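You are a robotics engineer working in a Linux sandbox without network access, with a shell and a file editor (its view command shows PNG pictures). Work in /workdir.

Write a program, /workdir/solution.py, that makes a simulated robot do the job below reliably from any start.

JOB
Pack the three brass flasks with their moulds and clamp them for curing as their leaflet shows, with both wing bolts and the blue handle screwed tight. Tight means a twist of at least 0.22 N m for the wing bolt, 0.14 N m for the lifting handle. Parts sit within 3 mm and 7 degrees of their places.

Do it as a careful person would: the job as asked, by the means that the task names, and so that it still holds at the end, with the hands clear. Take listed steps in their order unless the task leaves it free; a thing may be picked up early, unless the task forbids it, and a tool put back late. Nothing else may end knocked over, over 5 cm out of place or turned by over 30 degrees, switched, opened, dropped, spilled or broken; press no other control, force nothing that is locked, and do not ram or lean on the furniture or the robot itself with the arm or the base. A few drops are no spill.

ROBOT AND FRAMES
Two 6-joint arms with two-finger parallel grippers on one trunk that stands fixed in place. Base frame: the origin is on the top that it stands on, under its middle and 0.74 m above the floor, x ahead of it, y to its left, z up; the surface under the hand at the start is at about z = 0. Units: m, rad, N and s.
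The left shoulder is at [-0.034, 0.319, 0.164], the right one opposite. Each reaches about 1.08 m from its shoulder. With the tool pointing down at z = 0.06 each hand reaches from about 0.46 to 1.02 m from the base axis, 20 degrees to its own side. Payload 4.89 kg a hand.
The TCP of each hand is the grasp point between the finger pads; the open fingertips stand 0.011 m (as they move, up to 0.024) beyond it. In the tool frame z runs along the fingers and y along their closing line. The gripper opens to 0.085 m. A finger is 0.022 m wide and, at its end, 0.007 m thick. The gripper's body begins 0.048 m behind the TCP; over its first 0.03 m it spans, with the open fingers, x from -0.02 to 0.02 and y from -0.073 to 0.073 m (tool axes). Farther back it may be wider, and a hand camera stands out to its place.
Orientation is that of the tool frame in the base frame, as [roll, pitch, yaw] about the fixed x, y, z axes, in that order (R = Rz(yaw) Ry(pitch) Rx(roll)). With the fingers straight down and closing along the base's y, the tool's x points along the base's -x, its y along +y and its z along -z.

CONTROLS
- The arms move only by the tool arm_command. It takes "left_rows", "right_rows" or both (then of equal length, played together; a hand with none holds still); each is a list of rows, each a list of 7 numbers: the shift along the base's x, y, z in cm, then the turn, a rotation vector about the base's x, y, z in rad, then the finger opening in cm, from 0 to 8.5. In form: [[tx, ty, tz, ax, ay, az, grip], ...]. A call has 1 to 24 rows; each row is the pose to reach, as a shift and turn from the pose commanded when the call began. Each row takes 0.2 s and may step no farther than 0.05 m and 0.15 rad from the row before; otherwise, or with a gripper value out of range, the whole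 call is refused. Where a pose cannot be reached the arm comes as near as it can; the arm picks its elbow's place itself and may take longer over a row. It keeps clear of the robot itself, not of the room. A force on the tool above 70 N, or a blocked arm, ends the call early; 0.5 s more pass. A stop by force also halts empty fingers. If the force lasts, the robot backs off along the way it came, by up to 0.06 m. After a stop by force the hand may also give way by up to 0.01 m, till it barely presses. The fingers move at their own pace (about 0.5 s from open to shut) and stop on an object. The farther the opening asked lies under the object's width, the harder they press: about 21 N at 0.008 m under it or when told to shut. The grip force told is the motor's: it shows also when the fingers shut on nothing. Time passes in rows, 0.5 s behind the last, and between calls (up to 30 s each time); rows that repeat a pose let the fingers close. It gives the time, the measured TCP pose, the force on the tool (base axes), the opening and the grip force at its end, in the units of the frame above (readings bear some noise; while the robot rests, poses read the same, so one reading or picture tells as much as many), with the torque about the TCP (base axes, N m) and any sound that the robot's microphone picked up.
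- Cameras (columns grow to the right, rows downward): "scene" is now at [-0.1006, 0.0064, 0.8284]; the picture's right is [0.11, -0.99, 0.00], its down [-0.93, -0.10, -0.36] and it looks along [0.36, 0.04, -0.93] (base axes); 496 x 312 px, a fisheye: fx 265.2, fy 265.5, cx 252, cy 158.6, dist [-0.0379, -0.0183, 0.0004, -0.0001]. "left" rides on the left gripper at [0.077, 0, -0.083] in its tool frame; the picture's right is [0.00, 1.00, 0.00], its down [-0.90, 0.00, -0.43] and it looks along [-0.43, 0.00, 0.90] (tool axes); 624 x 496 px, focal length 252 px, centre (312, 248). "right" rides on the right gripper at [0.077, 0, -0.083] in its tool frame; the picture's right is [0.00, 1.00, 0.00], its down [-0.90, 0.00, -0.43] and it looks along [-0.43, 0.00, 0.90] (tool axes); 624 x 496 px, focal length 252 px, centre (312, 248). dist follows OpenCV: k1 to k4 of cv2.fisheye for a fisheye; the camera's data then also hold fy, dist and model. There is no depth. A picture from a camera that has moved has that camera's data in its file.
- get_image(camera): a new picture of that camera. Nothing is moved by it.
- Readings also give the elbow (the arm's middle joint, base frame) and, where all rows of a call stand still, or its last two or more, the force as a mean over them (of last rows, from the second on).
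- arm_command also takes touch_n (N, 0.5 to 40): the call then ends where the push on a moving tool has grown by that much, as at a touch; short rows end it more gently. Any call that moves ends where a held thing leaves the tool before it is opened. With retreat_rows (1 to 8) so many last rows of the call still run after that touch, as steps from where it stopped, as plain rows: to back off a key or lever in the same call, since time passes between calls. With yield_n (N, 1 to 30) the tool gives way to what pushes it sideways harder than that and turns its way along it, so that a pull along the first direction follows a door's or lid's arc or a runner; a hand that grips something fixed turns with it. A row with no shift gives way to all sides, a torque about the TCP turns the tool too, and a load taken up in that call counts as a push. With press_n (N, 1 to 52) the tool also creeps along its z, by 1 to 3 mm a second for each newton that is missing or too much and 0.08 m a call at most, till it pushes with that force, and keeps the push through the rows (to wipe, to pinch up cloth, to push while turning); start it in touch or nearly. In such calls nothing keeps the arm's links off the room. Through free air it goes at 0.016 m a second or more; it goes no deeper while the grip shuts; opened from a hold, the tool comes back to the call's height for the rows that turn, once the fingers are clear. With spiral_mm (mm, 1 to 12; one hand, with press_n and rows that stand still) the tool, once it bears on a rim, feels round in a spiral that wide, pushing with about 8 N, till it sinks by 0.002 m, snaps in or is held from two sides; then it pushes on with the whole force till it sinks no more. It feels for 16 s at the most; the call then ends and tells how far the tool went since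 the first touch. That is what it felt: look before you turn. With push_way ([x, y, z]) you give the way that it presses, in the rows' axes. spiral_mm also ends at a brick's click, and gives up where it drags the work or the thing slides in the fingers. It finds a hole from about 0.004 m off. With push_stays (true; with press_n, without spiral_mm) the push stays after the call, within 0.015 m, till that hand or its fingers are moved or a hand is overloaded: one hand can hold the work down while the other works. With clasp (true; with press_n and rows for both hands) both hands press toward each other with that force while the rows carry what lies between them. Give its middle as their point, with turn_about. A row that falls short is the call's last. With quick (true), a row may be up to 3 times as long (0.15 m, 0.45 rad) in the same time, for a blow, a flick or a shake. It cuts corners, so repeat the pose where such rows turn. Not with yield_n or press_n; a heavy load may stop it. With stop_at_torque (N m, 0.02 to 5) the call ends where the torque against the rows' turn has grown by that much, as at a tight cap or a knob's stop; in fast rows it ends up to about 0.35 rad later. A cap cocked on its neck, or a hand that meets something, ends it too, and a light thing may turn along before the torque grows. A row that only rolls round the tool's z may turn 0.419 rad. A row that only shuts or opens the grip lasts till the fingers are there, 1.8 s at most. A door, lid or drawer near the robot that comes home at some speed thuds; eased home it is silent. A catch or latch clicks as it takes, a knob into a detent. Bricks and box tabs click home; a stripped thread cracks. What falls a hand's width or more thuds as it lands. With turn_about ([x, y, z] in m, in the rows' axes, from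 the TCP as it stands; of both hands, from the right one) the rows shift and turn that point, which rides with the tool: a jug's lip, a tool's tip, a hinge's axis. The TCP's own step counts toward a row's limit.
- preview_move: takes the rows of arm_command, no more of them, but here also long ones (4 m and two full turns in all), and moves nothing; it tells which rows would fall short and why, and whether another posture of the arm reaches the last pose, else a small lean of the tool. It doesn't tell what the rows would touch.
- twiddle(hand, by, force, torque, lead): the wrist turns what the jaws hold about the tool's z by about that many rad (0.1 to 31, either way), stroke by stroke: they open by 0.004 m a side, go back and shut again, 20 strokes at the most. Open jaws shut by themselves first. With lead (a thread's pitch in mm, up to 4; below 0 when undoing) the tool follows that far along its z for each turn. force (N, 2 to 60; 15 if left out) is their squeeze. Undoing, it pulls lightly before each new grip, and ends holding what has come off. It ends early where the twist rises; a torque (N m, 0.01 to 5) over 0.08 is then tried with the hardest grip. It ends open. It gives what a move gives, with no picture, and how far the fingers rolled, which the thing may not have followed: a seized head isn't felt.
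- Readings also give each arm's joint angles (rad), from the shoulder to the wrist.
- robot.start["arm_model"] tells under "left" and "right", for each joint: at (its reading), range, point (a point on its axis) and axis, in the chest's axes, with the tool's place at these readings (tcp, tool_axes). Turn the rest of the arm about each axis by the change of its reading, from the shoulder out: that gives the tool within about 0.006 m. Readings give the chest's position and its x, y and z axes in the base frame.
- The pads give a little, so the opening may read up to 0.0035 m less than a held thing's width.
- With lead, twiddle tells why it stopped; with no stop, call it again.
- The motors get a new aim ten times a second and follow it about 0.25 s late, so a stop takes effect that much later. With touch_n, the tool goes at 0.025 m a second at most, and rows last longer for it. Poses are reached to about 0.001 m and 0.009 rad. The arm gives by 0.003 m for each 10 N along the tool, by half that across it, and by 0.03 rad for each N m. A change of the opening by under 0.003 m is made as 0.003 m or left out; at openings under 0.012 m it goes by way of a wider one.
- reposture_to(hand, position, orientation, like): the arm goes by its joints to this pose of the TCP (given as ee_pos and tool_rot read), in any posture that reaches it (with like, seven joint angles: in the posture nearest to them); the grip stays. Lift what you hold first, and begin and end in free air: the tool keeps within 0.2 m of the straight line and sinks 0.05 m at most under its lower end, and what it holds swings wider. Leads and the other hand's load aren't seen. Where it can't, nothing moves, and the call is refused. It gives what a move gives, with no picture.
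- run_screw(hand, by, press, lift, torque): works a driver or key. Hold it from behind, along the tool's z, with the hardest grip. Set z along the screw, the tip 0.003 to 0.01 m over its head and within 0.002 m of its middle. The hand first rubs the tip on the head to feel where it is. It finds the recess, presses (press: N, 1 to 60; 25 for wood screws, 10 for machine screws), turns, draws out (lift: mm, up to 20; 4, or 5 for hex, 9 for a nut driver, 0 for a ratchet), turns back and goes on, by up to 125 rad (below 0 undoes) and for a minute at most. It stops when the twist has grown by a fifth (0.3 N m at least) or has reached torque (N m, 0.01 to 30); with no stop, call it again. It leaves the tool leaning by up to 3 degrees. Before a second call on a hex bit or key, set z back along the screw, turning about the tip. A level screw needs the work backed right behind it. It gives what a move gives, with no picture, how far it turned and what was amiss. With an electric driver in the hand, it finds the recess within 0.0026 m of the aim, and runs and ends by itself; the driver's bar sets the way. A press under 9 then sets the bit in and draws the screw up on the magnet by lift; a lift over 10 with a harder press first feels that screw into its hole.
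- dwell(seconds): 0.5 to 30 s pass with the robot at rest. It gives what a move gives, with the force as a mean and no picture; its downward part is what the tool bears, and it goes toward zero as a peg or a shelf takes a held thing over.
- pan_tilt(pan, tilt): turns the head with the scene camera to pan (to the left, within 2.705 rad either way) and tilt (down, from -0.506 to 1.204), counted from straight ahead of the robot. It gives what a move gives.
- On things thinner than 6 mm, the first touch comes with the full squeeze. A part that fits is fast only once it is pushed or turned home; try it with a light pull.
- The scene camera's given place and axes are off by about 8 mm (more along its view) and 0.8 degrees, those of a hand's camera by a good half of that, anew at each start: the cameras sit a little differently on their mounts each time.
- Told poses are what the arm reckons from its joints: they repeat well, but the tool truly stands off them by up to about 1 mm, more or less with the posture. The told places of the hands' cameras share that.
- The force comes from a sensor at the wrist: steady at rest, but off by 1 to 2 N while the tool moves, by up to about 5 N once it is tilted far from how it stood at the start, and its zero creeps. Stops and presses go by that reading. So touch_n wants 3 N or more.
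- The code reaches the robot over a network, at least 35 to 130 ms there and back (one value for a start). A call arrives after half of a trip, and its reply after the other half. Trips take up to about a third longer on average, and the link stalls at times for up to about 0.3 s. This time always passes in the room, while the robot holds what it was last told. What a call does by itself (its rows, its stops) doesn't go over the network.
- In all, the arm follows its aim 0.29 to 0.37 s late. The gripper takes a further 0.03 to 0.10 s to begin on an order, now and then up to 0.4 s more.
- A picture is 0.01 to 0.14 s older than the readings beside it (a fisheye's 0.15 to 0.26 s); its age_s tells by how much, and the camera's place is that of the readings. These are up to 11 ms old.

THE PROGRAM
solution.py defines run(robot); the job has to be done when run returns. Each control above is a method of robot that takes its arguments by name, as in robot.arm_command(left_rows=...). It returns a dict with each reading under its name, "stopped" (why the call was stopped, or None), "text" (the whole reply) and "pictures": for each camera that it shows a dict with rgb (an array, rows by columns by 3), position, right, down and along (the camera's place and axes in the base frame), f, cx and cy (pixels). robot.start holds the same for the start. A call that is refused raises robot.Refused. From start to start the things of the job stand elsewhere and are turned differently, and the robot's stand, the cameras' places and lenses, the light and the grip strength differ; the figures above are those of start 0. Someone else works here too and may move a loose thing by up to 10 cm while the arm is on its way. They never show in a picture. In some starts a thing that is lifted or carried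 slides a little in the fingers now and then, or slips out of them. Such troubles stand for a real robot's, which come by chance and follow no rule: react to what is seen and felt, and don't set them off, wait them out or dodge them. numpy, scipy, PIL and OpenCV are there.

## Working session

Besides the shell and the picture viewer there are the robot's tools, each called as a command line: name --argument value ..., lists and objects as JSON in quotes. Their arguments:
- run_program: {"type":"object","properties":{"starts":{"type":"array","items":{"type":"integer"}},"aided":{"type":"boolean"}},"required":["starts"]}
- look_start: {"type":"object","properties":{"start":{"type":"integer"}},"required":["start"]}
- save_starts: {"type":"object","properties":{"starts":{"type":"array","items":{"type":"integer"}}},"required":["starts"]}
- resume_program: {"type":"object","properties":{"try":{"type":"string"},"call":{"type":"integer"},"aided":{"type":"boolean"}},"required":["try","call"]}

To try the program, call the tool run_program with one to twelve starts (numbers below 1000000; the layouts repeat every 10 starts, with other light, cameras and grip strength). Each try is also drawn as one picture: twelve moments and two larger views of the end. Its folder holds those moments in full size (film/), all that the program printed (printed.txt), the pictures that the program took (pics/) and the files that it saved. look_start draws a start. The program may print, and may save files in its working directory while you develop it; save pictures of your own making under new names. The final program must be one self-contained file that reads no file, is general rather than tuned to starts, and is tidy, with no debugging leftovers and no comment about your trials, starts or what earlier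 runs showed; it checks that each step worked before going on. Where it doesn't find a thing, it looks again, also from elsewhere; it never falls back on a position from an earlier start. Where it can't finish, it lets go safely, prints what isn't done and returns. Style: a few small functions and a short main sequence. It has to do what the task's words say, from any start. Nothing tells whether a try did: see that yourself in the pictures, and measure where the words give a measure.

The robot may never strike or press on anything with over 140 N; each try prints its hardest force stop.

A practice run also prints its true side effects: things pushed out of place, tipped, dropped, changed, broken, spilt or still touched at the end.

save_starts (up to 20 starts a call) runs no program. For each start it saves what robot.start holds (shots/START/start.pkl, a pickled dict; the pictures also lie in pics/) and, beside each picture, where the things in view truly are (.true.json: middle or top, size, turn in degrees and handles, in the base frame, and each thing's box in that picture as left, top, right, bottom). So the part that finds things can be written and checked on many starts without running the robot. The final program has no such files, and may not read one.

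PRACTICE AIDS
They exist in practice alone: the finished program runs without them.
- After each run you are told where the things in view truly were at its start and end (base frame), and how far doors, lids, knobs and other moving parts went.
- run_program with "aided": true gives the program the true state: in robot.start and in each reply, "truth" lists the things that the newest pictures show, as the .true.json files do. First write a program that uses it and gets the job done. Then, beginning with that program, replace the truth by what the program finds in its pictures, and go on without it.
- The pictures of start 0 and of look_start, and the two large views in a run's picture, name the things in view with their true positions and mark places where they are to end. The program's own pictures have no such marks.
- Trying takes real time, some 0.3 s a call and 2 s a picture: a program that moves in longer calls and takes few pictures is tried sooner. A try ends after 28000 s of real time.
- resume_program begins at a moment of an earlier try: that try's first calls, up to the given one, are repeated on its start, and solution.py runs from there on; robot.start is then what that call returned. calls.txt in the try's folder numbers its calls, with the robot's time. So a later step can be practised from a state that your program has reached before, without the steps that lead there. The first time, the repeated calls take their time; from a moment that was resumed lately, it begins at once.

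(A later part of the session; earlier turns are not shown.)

```bash
cd /workdir/dev; cat p3_vision.py
```

```text
# ---------------------------------------------------------------- seeing

CAMERA = shift(0.0768, 0, -0.0831) @ turn("y", -0.4443) @ turn("z", np.pi / 2)

# How far a pose is trusted before a fit: shifts and turns along the thing's own axes.
UPRIGHT = np.array([0.005, 0.005, 1e-5, 1e-4, 1e-4, 0.1])
LEANING = np.array([0.004, 0.004, 2e-4, 0.02, 0.02, 0.1])
LOOSE = np.array([0.004, 0.004, 0.004, 0.05, 0.05, 0.05])
AS_GRIPPED = np.array([0.004, 5e-4, 1e-5, 0.005, 1e-4, 0.005])
SLID = np.array([5e-5, 5e-4, 0.004, 0.005, 1e-4, 0.005])
SWUNG = np.array([0.004, 5e-4, 1e-5, 0.005, 0.1, 0.005])
SLIPPED = np.array([0.004, 5e-4, 0.004, 0.005, 0.1, 0.005])
MOUNT = np.array([0.008, 0.008, 0.008, 0.015, 0.015, 0.015, 0.001])


class View:
    """A picture of a hand camera. `mount` is its arm's correction: six for the camera, one for the table's height."""

    def __init__(self, picture, mount, opening):
        self.focus, self.centre, self.mount = picture["f"], np.array([picture["cx"], picture["cy"]]), mount
        self.told = shift(*picture["position"])
        self.told[:3, :3] = Rotation.from_matrix(np.c_[picture["right"], picture["down"], picture["along"]]).as_matrix()
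        self.clear = np.zeros(picture["rgb"].shape[:2], "u1")
        self.clear[4:-4, 4:-4] = 1
        spheres = hand_spheres(opening)
        for point, radius in zip(apply(inv(CAMERA @ twist(mount)), spheres[:, :3]), spheres[:, 3]):
            if point[2] > radius + 0.005:
                pixel = np.int32(self.centre + self.focus * point[:2] / point[2])
                cv2.circle(self.clear, pixel.tolist(), int(self.focus * radius / point[2]) + 2, 0, -1)
        rgb = np.log(cv2.GaussianBlur(picture["rgb"].astype("f4"), (0, 0), 0.6) + 12)
        red, green, blue = cv2.split(rgb - np.median(rgb[::4, ::4][self.clear[::4, ::4] > 0], axis=0))
        self.colours = np.dstack([(red + green + blue) / 3, (red - blue) * 1.2, (red + blue - 2 * green) * 0.6])
        self.redness = np.maximum(np.exp(red) - 1.1 * np.exp(green), 0)

    @property
    def pose(self):
        return shift(z=self.mount[6]) @ self.told @ twist(self.mount)

    @property
    def tool(self):
        return shift(z=self.mount[6]) @ self.told @ inv(CAMERA)

    def pixels(self, points):
        local = apply(inv(self.pose), points)
        return (self.centre + self.focus * local[..., :2] / np.maximum(local[..., 2:], 1e-3)).astype("f4")

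    def shows(self, points):
        return cv2.remap(self.clear, np.atleast_2d(self.pixels(points))[None], None, cv2.INTER_NEAREST)[0] > 0


def hidden(solids, points, eye, skin):
    """Which points have a solid, thinned by skin, between them and the eye."""
    near = solids[..., :3] @ points.T + solids[..., 3:] + skin
    far = (solids[..., :3] @ eye + solids[..., 3] + skin)[..., None]
    crossing = near / np.where(near == far, 1e-12, near - far)
    enter = np.where(near > 0, np.where(far > 0, 2, crossing), 0).max(1)
    leave = np.where(far > 0, np.where(near > 0, -1, crossing), 1).min(1)
    return (enter < leave).any(0)


def facing(edges, rays):
    """Which edges show along the rays to the eye, if nothing hides them."""
    one, other = ((rays * edges[:, k:k + 3]).sum(1) > 1e-6 for k in (6, 9))
    return np.where(edges[:, 12] > 0, one ^ other, one | other)


def visible_edges(view, thing, scene):
    """The indices of the thing's edge points that the view should show."""
    edges, eye = thing.kind.edges, view.pose[:3, 3]
    own_eye = apply(inv(thing.pose), eye)
    points = thing.points
    index = np.flatnonzero(facing(edges, own_eye - edges[:, :3]) & view.shows(points))
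    index = index[~hidden(thing.kind.solids, edges[index, :3], own_eye, 3e-4)]
    ray = unit(eye - points.mean(0))
    for other in scene:
        if other is not thing and len(index) and norm(np.cross(other.place - points.mean(0), ray)) < 0.2:
            index = index[~hidden(other.solids, points[index], eye, 2e-4)]
    return index


def match_edges(view, image, points, tangents, reach):
    """Looks across each edge for a step in colour; gives the normals, the steps' offsets and their strengths."""
    pixels = view.pixels(points)
    along = unit(view.pixels(points + tangents * MM) - pixels)
    across = along[:, ::-1] * [1, -1]
    steps = np.arange(-reach - 1, reach + 1.01, 0.5)
    grid = pixels[:, None, None] + steps[:, None, None] * across[:, None, None] \
        + np.array([[-1.5], [0], [1.5]]) * along[:, None, None]
    samples = cv2.remap(image, grid.reshape(len(points), -1, 2).astype("f4"), None, cv2.INTER_CUBIC,
                        borderMode=cv2.BORDER_REPLICATE).reshape(*grid.shape[:3], -1).mean(2)
    slope = norm(samples[:, 2:] - samples[:, :-2], axis=2)
    before, here, after, steps = slope[:, :-2], slope[:, 1:-1], slope[:, 2:], steps[2:-2]
    peaks = here * ((here >= before) & (here > after))
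    best = np.arange(len(points)), np.argmax(np.sqrt(peaks) * np.exp(-0.8 * (steps / reach) ** 2), axis=1)
    between = (before - after)[best] / np.minimum((before - 2 * here + after)[best], -1e-6)
    return across, steps[best[1]] + 0.25 * np.clip(between, -1, 1), peaks[best]


def matches(view, thing, index, reach):
    """Offsets (px) and strengths of the picture's edges, and how they change with the thing's pose and the mount."""
    own, camera = thing.kind.edges[index], view.pose
    points = apply(thing.pose, own[:, :3])
    image = view.redness if thing.kind.is_coil else view.colours
    across, offsets, strengths = match_edges(view, image, points, own[:, 3:6] @ thing.pose[:3, :3].T, reach)
    local = apply(inv(camera), points)
    in_camera = np.c_[across, -(across * local[:, :2]).sum(1) / local[:, 2]] * view.focus / local[:, 2:]
    in_base = in_camera @ camera[:3, :3].T
    in_thing = in_base @ thing.pose[:3, :3]
    return offsets, strengths, np.c_[in_thing, np.cross(own[:, :3] - thing.kind.points.mean(0), in_thing),
                                     -in_camera, -np.cross(local, in_camera), -in_base[:, 2]]


def fit(views, things, trust, scene=(), reaches=(7, 7, 5, 4, 3, 2, 2), mount=None):
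    """Moves the things, and the camera's mount if given, till their edges lie on those in the views."""
    starts, count = [thing.pose for thing in things], 6 * len(things)
    stiffness = np.r_[np.tile(trust, len(things)), MOUNT * (1e-6 if mount is None else 1)] ** -2.0
    state = np.r_[np.zeros(count), np.zeros(7) if mount is None else mount]
    for turn_no, reach in enumerate(reaches):
        if turn_no % 3 == 0:
            seen = [(view, k, visible_edges(view, thing, scene)) for view in views for k, thing in enumerate(things)]
        normal, pull = np.diag(stiffness), -stiffness * state
        for view, k, index in seen:
            if len(index) >= 8:
                offsets, strengths, slopes = matches(view, things[k], index, reach)
                weights = strengths ** 2 / (strengths ** 2 + 0.05 ** 2) / (1 + (offsets / (0.3 * reach)) ** 2)
                columns = np.r_[6 * k:6 * k + 6, count:count + 7]
                normal[np.ix_(columns, columns)] += slopes.T @ (slopes * weights[:, None])
                pull[columns] += slopes.T @ (weights * offsets)
        state += np.linalg.solve(normal, pull)
        for thing, start, step in zip(things, starts, state[:count].reshape(-1, 6)):
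            middle = thing.kind.points.mean(0)
            thing.pose = start @ shift(*middle) @ twist(step) @ shift(*-middle)
        if mount is not None:
            mount[:] = state[count:]


def support(views, thing, scene=()):
    """The share of the thing's edges that the views bear out, 0 to 1; near views count most."""
    found = total = 0.0
    for view in views:
        index = visible_edges(view, thing, scene)
        if len(index) >= 8:
            offsets, strengths, slopes = matches(view, thing, index, 2)
            weights = (slopes[:, :3] ** 2).sum(1)
            found += weights @ (np.minimum(strengths / 0.06, 1) * np.exp(-offsets ** 2))
            total += weights.sum()
    return found / max(total, 1e-9)


# ---------------------------------------------------------------- finding

CELL = 0.002
TABLE = np.stack(np.meshgrid(np.arange(0.0, 0.68, CELL), np.arange(-0.82, 0.32, CELL), indexing="ij"), axis=-1)


def mosaic(views, height):
    """The views seen from above at a height and blended: colours, and edges as doubled-angle vectors."""
    points = np.dstack([TABLE, np.full(TABLE.shape[:2], height)])
    total, weights = 0.0, 1e-3
    for view in views:
        pixels, rays = view.pixels(points), view.pose[:3, 3] - points
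        colours = cv2.remap(view.colours, pixels, None, cv2.INTER_LINEAR)
        dx, dy = (cv2.Sobel(colours, cv2.CV_32F, *order, scale=0.125) for order in ((0, 1), (1, 0)))
        edges = np.dstack([(dx ** 2 - dy ** 2).sum(2), (2 * dx * dy).sum(2)])
        edges /= (dx ** 2 + dy ** 2).sum(2, keepdims=True) + 0.03 ** 2
        weight = cv2.remap(view.clear, pixels, None, cv2.INTER_NEAREST) * (rays[..., 2] / (rays ** 2).sum(2)) ** 6
        total, weights = total + np.dstack([colours, edges]) * weight[..., None], weights + weight
    blend = (total / weights[..., None]).astype("f4")
    return blend[..., :3], cv2.GaussianBlur(blend[..., 3:], (0, 0), 0.9)


def correlate(image, points, values):
    """For each cell, the mean of image x values at the points around it."""
    cells = np.round(points / CELL).astype(int)
    half = np.abs(cells).max()
    kernel = np.zeros((2 * half + 1, 2 * half + 1), "f4")
    np.add.at(kernel, tuple((cells + half).T), values / len(points))
    return cv2.filter2D(image, -1, kernel, borderType=cv2.BORDER_CONSTANT)


def proposals(views, kind, rest, count):
    """The likeliest poses of a kind that lies as `rest` does, each with how well its colour agrees."""
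    edges = kind.edges[facing(kind.edges, rest[2, :3])]
    points, tangents = apply(rest, edges[:, :3]), edges[:, 3:6] @ rest[:3, :3].T
    height = points[norm(points[:, :2], axis=1).argmax(), 2]
    level = np.abs(points[:, 2] - height) < 0.008
    points, angles = points[level, :2], 2 * np.arctan2(tangents[level, 1], tangents[level, 0])
    colours, steps = mosaic(views, height)
    spread = np.r_[0.4, [0.12 + 0.22 * norm(kind.colour[1:])] * 2]
    alike = np.exp(-0.5 * (((colours - kind.colour) / spread) ** 2).sum(2)).astype("f4")
    scores, tints, yaws = [], [], np.arange(0, np.pi, np.pi if kind.is_round else 10 * DEG)
    for yaw in yaws:
        turned = points @ turn("z", yaw)[:2, :2].T
        tint = correlate(alike, turned * 0.92, 1.0)
        if not kind.is_round:
            middle = correlate(alike, turned * 0.3, 1.0)
            tint *= 1 - middle if kind.hollow else np.sqrt(np.abs(middle))
        outline = correlate(steps[..., 0].copy(), turned, -np.cos(angles + 2 * yaw)) \
            + correlate(steps[..., 1].copy(), turned, -np.sin(angles + 2 * yaw))
        scores.append(outline * tint)
        tints.append(tint)
    scores = np.array(scores)
    best = scores.max(0)
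    peaks = np.argwhere((best == cv2.dilate(best, np.ones((15, 15)))) & (best > 0.02))
    found = []
    for i, j in sorted(peaks, key=lambda cell: -best[tuple(cell)])[:count]:
        k = scores[:, i, j].argmax()
        found.append((Thing(kind, shift(*TABLE[i, j]) @ turn("z", yaws[k] - np.pi) @ rest), tints[k][i, j]))
    return found


IN_RACK = {HANDLE: shift(z=0.027), BOLT: shift(z=0.004)}


def identify(views, kinds, scene=(), least=0.33):
    """Finds things of the listed kinds clear of those in the scene; each place goes to the kind that fits it best."""
    rated = []
    for kind in dict.fromkeys(kinds):
        for thing, tint in proposals(views, kind, IN_RACK.get(kind, np.eye(4)), 7 if kind.colour[1] > 0.7 else 4):
            fit(views, [thing], UPRIGHT, scene, reaches=(5, 5, 4, 3, 2))
            rated.append((support(views, thing, scene) * min(1.0, tint / 0.45), thing))
    found, wanted = [], list(kinds)
    for score, thing in sorted(rated, key=lambda pair: -pair[0]):
        if score > least and thing.kind in wanted and all(norm((thing.place - other.place)[:2]) > 0.025
                                                          for other in [*scene, *found]):
            found.append(thing)
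            wanted.remove(thing.kind)
    return found


def best_fit(views, kind, poses, trust, scene):
    """The thing that the views bear out best, fitted from each of the poses, and its support."""
    things = [Thing(kind, pose) for pose in poses]
    for thing in things:
        fit(views, [thing], trust, scene)
    return max(((thing, support(views, thing, scene)) for thing in things), key=lambda pair: pair[1])


def rack_round(views, handle):
    """The grey rack shows poorly from afar, so it is sought round the blue handle that stands in its middle."""
    poses = [shift(*handle.place[:2]) @ turn("z", -yaw) for yaw in np.arange(0, np.pi, 10 * DEG)]
    return best_fit(views, RACK, poses, UPRIGHT * [0.3, 0.3, 1, 1, 1, 1], [handle])


def boundary(brightness, middle, yaws, least):
    """The nearest long straight edge on the table beyond `least`, as a frame on it with x pointing outward."""
    gaps, along = np.meshgrid(np.arange(least, least + 0.25, CELL), np.arange(-0.14, 0.14, 0.005), indexing="ij")
    frames, steps = [shift(*middle) @ turn("z", yaw) for yaw in yaws], []
    for frame in frames:
        cells = (apply(frame, np.dstack([gaps, along, 0 * gaps]))[..., :2] - TABLE[0, 0]) / CELL
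        band = cv2.remap(brightness, cells[..., ::-1].astype("f4"), None, cv2.INTER_LINEAR, borderMode=cv2.BORDER_REPLICATE)
        steps.append(np.abs(np.median(band[2:] - band[:-2], axis=1)))
    strongest = np.max(steps, axis=0)
    peaks = np.flatnonzero((strongest > 0.5 * strongest.max()) & (strongest >= np.roll(strongest, -1)))
    return frames[np.argmax(steps, axis=0)[peaks[0]]] @ shift(x=gaps[peaks[0] + 1, 0])
```

```bash
cd /workdir/dev; cat p4_motion.py p5_survey.py
```

```text
# ---------------------------------------------------------------- moving

WIDE, PLAY, SQUEEZE = 0.085, 0.009, 0.008
RISE, PITCH, GIVE = 0.055, 0.00125, 0.00033


def holding(load):
    """Spheres round the hand and its load."""
    return np.vstack([hand_spheres(load.kind.width), np.insert(load.points[::6], 3, 0.003, axis=1)])


class Arm:
    """An arm with its hand and camera. `aim` is the pose last commanded, `load` the thing held, in the tool frame."""

    def __init__(self, robot, side):
        self.robot, self.side, self.reading = robot, side, robot.start
        self.mount, self.bias, self.out_of_reach = np.zeros(7), np.zeros(3), []
        self.aim, self.opening, self.gripping, self.pushing = self.pose, WIDE, None, 0
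        self.load = self.source = None

    def read(self, name):
        return np.array(self.reading[f"{self.side}_{name}"])

    @property
    def pose(self):
        pose = shift(*self.read("ee_pos") + self.bias + self.mount[6] * UP)
        pose[:3, :3] = Rotation.from_euler("xyz", self.read("tool_rot")).as_matrix()
        return pose

    @property
    def joints(self):
        return np.delete(self.read("joint angles"), 2)

    @property
    def hand(self):
        return holding(self.load) if self.load else hand_spheres(self.gripping.width if self.gripping else self.opening)

    def send(self, steps, **options):
        opening = self.gripping.width - SQUEEZE if self.gripping else self.opening
        rows = [[*(step * [100, 100, 100, 1, 1, 1]).tolist(), 100 * opening] for step in steps]
        self.reading = self.robot.arm_command(**{f"{self.side}_rows": rows}, **options)
        if self.gripping and abs(self.read("grip_width") - self.gripping.width) > 0.003:
            self.aim, self.load = self.pose, None
            raise Failed(f"the {self.gripping.name} is not between the fingers")
        return self.reading["stopped"]

    def play(self, steps, **stop):
        """Plays six-vectors counted from the aim, and tells whether the stop asked for ended them."""
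        way, stopped = steps[-1], self.send(steps, **stop)
        goal = self.aim = moved(self.aim, way)
        if stopped and way.any():
            self.aim = moved(goal, way * (offset(goal, self.pose) @ way) / (way @ way))
        miss = offset(self.aim, self.pose) * [1, 1, not self.pushing, 1, 1, 1]
        if norm(miss[:3]) > 0.005 or norm(miss[3:]) > 0.05 or stopped and not stop:
            self.aim = self.pose
            self.out_of_reach.append(goal)
            raise Failed(stopped or f"the {self.side} arm fell short")
        self.aim = moved(self.aim, 0.2 * miss)
        return bool(stopped)

    def close(self, kind):
        self.gripping = kind
        self.play([np.zeros(6)])

    def open(self):
        self.gripping = self.load = None
        self.play([np.zeros(6)])
        self.push(0)

    def push(self, newtons):
        """Bears down on what is gripped, by commanding the hand as far below its aim as the arm gives under that force."""
        more, self.pushing = newtons - self.pushing, newtons
        if more:
            self.send([np.array([0, 0, -GIVE * more, 0, 0, 0])])

    def feel_for_hole(self):
        self.send([np.zeros(6)] * 2, press_n=6, spiral_mm=4, push_way=[0, 0, -1])
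        self.aim = self.pose

    def follow(self, poses):
        for first in range(0, len(poses), 24):
            self.play([offset(self.aim, pose) for pose in poses[first:first + 24]])

    def line(self, pose, **stop):
        way = offset(self.aim, pose)
        count = int(max(norm(way[:3]) / 0.04, norm(way[3:]) / 0.13)) + 1
        return self.play([way * (k + 1) / count for k in range(count)], **stop)

    def roll(self, angle, rise=0.0):
        """Turns clockwise about the vertical."""
        way = np.array([0, 0, rise, 0, 0, -angle])
        self.play([way * share for share in np.linspace(0, 1, int(abs(angle) / 0.41) + 2)[1:]])

    def sweep(self, start, end):
        """Moves along a straight line in joint space."""
        ends = np.linspace(start, end, 25)
        steps = np.array([offset(*pair) for pair in itertools.pairwise(forward(self.side, q)[0] for q in ends)])
        count = int(24 * max(norm(steps[:, :3], axis=1).max() / 0.04, norm(steps[:, 3:], axis=1).max() / 0.125)) + 1
        self.follow([forward(self.side, q)[0] for q in [*np.linspace(start, end, count + 1)[1:], end]])

    def look(self):
        """A new view. The camera's place is told more truly than the tool's, so it corrects the latter."""
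        picture = self.robot.get_image(camera=self.side)["pictures"][self.side]
        view = View(picture, self.mount, float(self.read("grip_width")))
        self.bias += (view.tool - self.pose)[:3, 3]
        return view


# ---------------------------------------------------------------- keeping clear

READY = np.array([0.0, 0.0, 0.5, 0.5, np.pi / 2, 0.0])
REST = {"left": READY, "right": np.array([1.2, 0.0, 0.4, 0.4, np.pi / 2, 1.2])}
MAST = np.vstack([beads((0, 0, 0, 52), (0, 0, 60, 52), 3), beads((55, 0, 105, 32), (-60, 0, 105, 40), 5),
                  beads((15, 0, 120, 38), (-240, 0, 730, 38), 18), beads((-100, 0, 840, 85), (-200, 0, 840, 85), 2)])
PEDESTAL = beads((60, -420, 0, 96), (60, -420, 170, 86), 5)
# The controller keeps the fingers' knuckles well away from the foot of either arm.
KNUCKLES, FEET = beads((0, -54, -45, 15), (0, 54, -45, 15), 2), beads((60, -420, 25, 114), (60, 420, 25, 114), 2)
OVERHANG = 0.106
LEVERS = np.array([0.8, 0.8, 0.6, 0.35, 0.3, 0.1])


def ridge(frame, profile, left=-2000, right=2000):
    """A solid with a profile of (x, z) in mm, drawn out along the frame's y."""
    return planes_of(prism(np.array(profile, float), left, right, axes=(0, 2, 1))) @ inv(frame)


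def floor(height):
    return ridge(shift(z=height), [(-2000, 0), (2000, 0), (2000, -500), (-2000, -500)])


class Bench:
    """The things on the table, those of them that are packed, and the solids of the room."""

    def __init__(self, robot):
        self.left, self.right = self.arms = [Arm(robot, side) for side in ("left", "right")]
        self.things, self.packed, self.expected = [], [], None
        self.strokes, self.torques = collections.Counter(), collections.Counter()
        self.room = [floor(0.06), ridge(np.eye(4), [(300, 0), (900, 0), (900, 200), (300, 200)])]

    def other(self, arm):
        return self.right if arm is self.left else self.left

    def without(self, thing):
        bench = copy.copy(self)
        bench.things = [other for other in self.things if other is not thing]
        return bench

    def gap(self, points):
        """How far some points keep from all things, seen from above."""
        return cdist(points[::3, :2], np.vstack([thing.points[::3, :2] for thing in self.things])).min()

    def loose(self, kind):
        return [thing for thing in self.things if thing.kind is kind and thing not in self.packed]


class Space:
    """All that one arm has to keep clear of, with the other arm where it is or at the given joints."""

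    def __init__(self, bench, arm, other_joints=None, extra=()):
        other = bench.other(arm)
        tool, links = forward(other.side, other.joints if other_joints is None else other_joints)
        self.side, self.out_of_reach, self.pedestal = arm.side, arm.out_of_reach, carried(MIRROR[arm.side], PEDESTAL)
        self.spheres = np.vstack([MAST, carried(MIRROR[other.side], PEDESTAL), grown(links, 0.015),
                                  grown(carried(tool, other.hand), 0.008)])
        self.solids = np.vstack([[*bench.room, *extra], *(thing.solids for thing in bench.things)])

    def pinch(self, joints, hand, margin=0.0):
        """By how much the arm lacks ample room, in mm; infinite where it comes too close to something."""
        if joints is None:
            return np.inf
        tool, links = forward(self.side, joints)
        hand = carried(tool, hand)
        own = np.vstack([hand, links])
        heights = np.maximum(self.solids[..., :3] @ own[:, :3].T + self.solids[..., 3:], 0)
        gaps = np.minimum(np.hypot(heights[:, :20].max(1), heights[:, 20:].max(1)).min(0), apart(own, self.spheres))
        gaps[:len(hand)] = np.minimum(gaps[:len(hand)], apart(hand, np.vstack([self.pedestal, grown(links[:20], 0.022)])))
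        gaps, radii = np.r_[gaps, apart(carried(tool, KNUCKLES), FEET)] - margin, np.r_[own[:, 3], KNUCKLES[:, 3]]
        return np.inf if (gaps < 1.1 * radii).any() else max((1.7 * radii - gaps).max(), 0) / MM

    def pinch_at(self, poses, hand):
        """The worst pinch over tool poses that follow each other without the wrist having to unwind."""
        joints = [inverse(self.side, pose) for pose in poses]
        if any(q is None for q in joints) or np.abs(np.diff(joints, axis=0)).max(initial=0) > 1.5:
            return np.inf
        if any((np.abs(pose - bad) < [0.15, 0.15, 0.15, 0.025]).all() for bad in self.out_of_reach for pose in poses):
            return np.inf
        worst = 0.0
        for q in joints:
            worst = max(worst, self.pinch(q, hand)) if worst < np.inf else worst
        return worst

    def is_free(self, start, end, hand, margin=0.0):
        count = int(span(start, end) / 0.02) + 2
        return all(self.pinch(q, hand, margin) < np.inf for q in np.linspace(start, end, count)[1:])

    def has_exit(self, pose, hand):
        joints = inverse(self.side, pose)
        return any(self.pinch(q, hand, 0.014) < np.inf for q in exits(self, joints, hand))


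def apart(spheres, others):
    """How far the middle of each sphere lies from the nearest of the others."""
    return (cdist(spheres[:, :3], others[:, :3]) - others[:, 3]).min(1)


def span(*joints):
    return (np.abs(np.diff(joints, axis=0)) @ LEVERS).sum()


def exits(space, joints, hand, margin=0.0):
    """The joints themselves and those that can be reached from them by rising or drawing back."""
    tool, upright = forward(space.side, joints)[0], np.r_[joints[0], READY[1:5], joints[5]]
    ways = [inverse(space.side, shift(z=height) @ tool) for height in (0.04, 0.08, 0.13, 0.2)]
    ways += [inverse(space.side, shift(z=0.035) @ tool @ shift(y=aside)) for aside in (-0.035, 0.035)]
    ways += [joints + share * (upright - joints) for share in (0.15, 0.3, 0.6, 1.0)]
    return (tuple(q) for q in [joints, *ways] if q is not None and (q is joints or space.is_free(joints, q, hand, margin)))


def route(bench, arm, goal):
    """The shortest of some ways over the things to the goal's joints, with a wide margin if there is one."""
    start, hand = arm.joints, arm.hand
    near, far = Space(bench, arm), Space(bench, arm, extra=[floor(0.028)])
    if near.pinch(goal, hand, -0.002) < np.inf:
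        ends = [list(exits(near, joints, hand, -0.003)) for joints in (start, goal)]
        for margin in (0.014, 0.004):
            is_free = functools.cache(lambda a, b: far.is_free(np.array(a), np.array(b), hand, margin))
            firsts, lasts = ([q for q in end if is_free(q, q)] for end in ends)
            ways = [(a, *hub, b) for a in firsts for b in lasts for hub in ([], [tuple(READY)])]
            for way in sorted(ways, key=lambda way: span(start, *way, goal)):
                if all(is_free(*leg) for leg in itertools.pairwise(way)):
                    return [start, *way, goal]
    raise NoWay(f"the {arm.side} arm finds no free way")


def swing(bench, arm, goal):
    for leg in itertools.pairwise(route(bench, arm, goal)):
        if span(*leg):
            arm.sweep(*leg)


def travel(bench, arm, pose):
    swing(bench, arm, inverse(arm.side, pose))


def rest(bench, arm):
    if span(arm.joints, REST[arm.side]) > 0.03 and not arm.load:
        swing(bench, arm, REST[arm.side])


# ---------------------------------------------------------------- surveying

KIT = [BASE, PLATE, HANDLE, *MOULDS, *FLASK * 3, SPRING, SPRING]
OVERVIEW = [shift(0.3, y, z) @ pointing_down(yaw * DEG, tilt * DEG) for y, z, yaw, tilt in (
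    (0.12, 0.3, 90, 0), (-0.08, 0.3, 90, 0), (-0.27, 0.3, 90, 0), (-0.41, 0.28, 90, 20), (-0.26, 0.28, 170, 0), (0, 0.28, 180, 0))]
ANGLES = [(180, 0), (180, 25), (90, 25), (90, -20), (20, 15), (270, 20), (270, -20), (135, 0), (225, 0)]
ASLANT = [(180, 20), (120, 25), (60, 20), (240, 20), (0, 10), (180, 0), (90, 0), (270, 0)]


def vantages(place, distance=0.25, angles=ANGLES):
    """Tool poses from which the camera sees a place from many sides."""
    sight = apply(CAMERA, np.array([0, -0.14, 1]) * distance)
    return [shift(*place) @ pointing_down(yaw * DEG, tilt * DEG) @ shift(*-sight) for yaw, tilt in angles]


def views_from(bench, arm, poses, count=6):
    """Views from the first of the poses that the arm can get to."""
    rest(bench, bench.other(arm))
    views = []
    for pose in poses:
        with contextlib.suppress(NoWay):
            if len(views) < count:
                travel(bench, arm, pose)
                views.append(arm.look())
    if not views:
        raise NoWay(f"the {arm.side} camera cannot be brought to look")
    return views


def views_of_stack(bench, count):
    """Views of the stack from aslant."""
    middle = np.r_[bench.packed[0].place[:2], max(part.place[2] for part in bench.packed) * 0.7]
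    return views_from(bench, bench.left, vantages(middle, 0.28, ASLANT), count)


def room_round(views, base, parts):
    """The table, the wall on the right, the leaflet's board ahead, and the unknown things left of the parts."""
    brightness = mosaic(views, 0.0)[0][..., 0].copy()
    x, y = np.vstack([part.points for part in parts])[:, :2].T - base.place[:2, None]
    wall = boundary(brightness, base.place[:2] + [0.09, 0], [-np.pi / 2], -y.min())
    board = boundary(brightness, base.place[:2] + [0, 0.08], np.arange(-6, 6.1, 0.75) * DEG, x.max() - 0.015)
    others = shift(y=base.place[1] + y.max() + 0.012) @ turn("z", np.pi / 2)
    return [floor(0.0), ridge(wall, [(0, 0), (500, 0), (500, 2000), (0, 2000)]),
            ridge(board, [(0, 0), (500, 0), (500, 270), (143, 270)]),
            ridge(others, [(0, 0), (900, 0), (900, 140), (40, 140)], right=-200)]


def calibrate(bench, arm, views=()):
    """Finds how the camera sits on the hand, from views of the flat parts from several sides."""
    views = [*views, *views_from(bench, arm, vantages(bench.packed[0].place), 5)]
    flat = [thing for thing in bench.things if thing.kind in (BASE, PLATE, *FLASK)]
    fit(views, flat, UPRIGHT * 0.001, bench.things, (12, 9, 7, 6, 5, 4), arm.mount)
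    fit(views, flat, UPRIGHT, bench.things, (7, 6, 5, 4, 3, 2, 2, 2), arm.mount)
    if np.median([support(views, thing, bench.things) for thing in flat]) < 0.45:
        raise Failed(f"the {arm.side} camera could not be calibrated")


def missing(things):
    wanted = [*KIT, BOLT, BOLT]
    for thing in things:
            wanted.remove(thing.kind)
    return wanted


def find_stack(bench, views):
    """Finds the base with all that is packed on it, where it stood or elsewhere."""
    moves = [base.pose @ inv(bench.packed[0].pose) for base, _ in proposals(views, BASE, np.eye(4), 3)]
    stack, _ = best_fit(views, as_one(bench.packed), [np.eye(4), *moves], UPRIGHT, [])
    for part in bench.packed:
        part.pose = stack.pose @ part.pose


def recognise(bench, views):
    """Replaces the loose things by those that the views show, on the table, in the rack or on the stack."""
    racks = bench.loose(RACK)
    bench.things = list(bench.packed)
    bench.things += identify(views, [kind for kind in missing(bench.things) if kind is not BOLT], bench.packed)
    for handle in bench.loose(HANDLE):
        racks = [rack_round(views, handle)[0]]
    bench.things += racks
    for rack, x in itertools.product(racks, RACK_HOLES):
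        bolt, score = best_fit(views, BOLT, [rack.pose @ shift(x * MM) @ IN_RACK[BOLT]], LEANING, bench.things)
        if score > 0.35 and BOLT in missing(bench.things):
            bench.things.append(bolt)
    if bench.expected and bench.expected.kind in missing(bench.things):
        poses = [shift(z=z) @ bench.expected.pose for z in (0, 0.004, 0.008, 0.012)]
        thing, score = best_fit(views, bench.expected.kind, poses, LOOSE, bench.things)
        bench.things += [thing] * int(score > 0.5)


def search(bench, views):
    """Finds the loose things anew; while some are missing, it looks from further places."""
    recognise(bench, views)
    for arm, y in ((bench.left, -0.25), (bench.left, 0.05), (bench.right, -0.4), (bench.left, -0.1)):
        if missing(bench.things):
            with contextlib.suppress(NoWay):
                views = views + views_from(bench, arm, vantages([0.3, y, 0], 0.36), 4)
            recognise(bench, views)
    if missing(bench.things):
        raise Failed(f"the {missing(bench.things)[0].name} is not to be found")


def survey(bench):
    """Finds the kit and the room round it, and calibrates both hand cameras."""
    arm = bench.left
    travel(bench, arm, OVERVIEW[0])
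    bench.right.sweep(bench.right.joints, READY)
    views = views_from(bench, arm, OVERVIEW)
    anchors = [thing for kind in (BASE, PLATE, UPPER, *MOULDS[1:])
               for thing, _ in proposals(views, kind, np.eye(4), KIT.count(kind))]
    fit(views, anchors, UPRIGHT, anchors, (9, 9, 7, 6, 5, 4, 3, 3), arm.mount)
    search(bench, views)
    bench.packed = bench.loose(BASE)
    bench.room = room_round(views, bench.packed[0], [thing for thing in bench.things if thing.kind in KIT])
    calibrate(bench, arm, views)
    calibrate(bench, bench.right)
```

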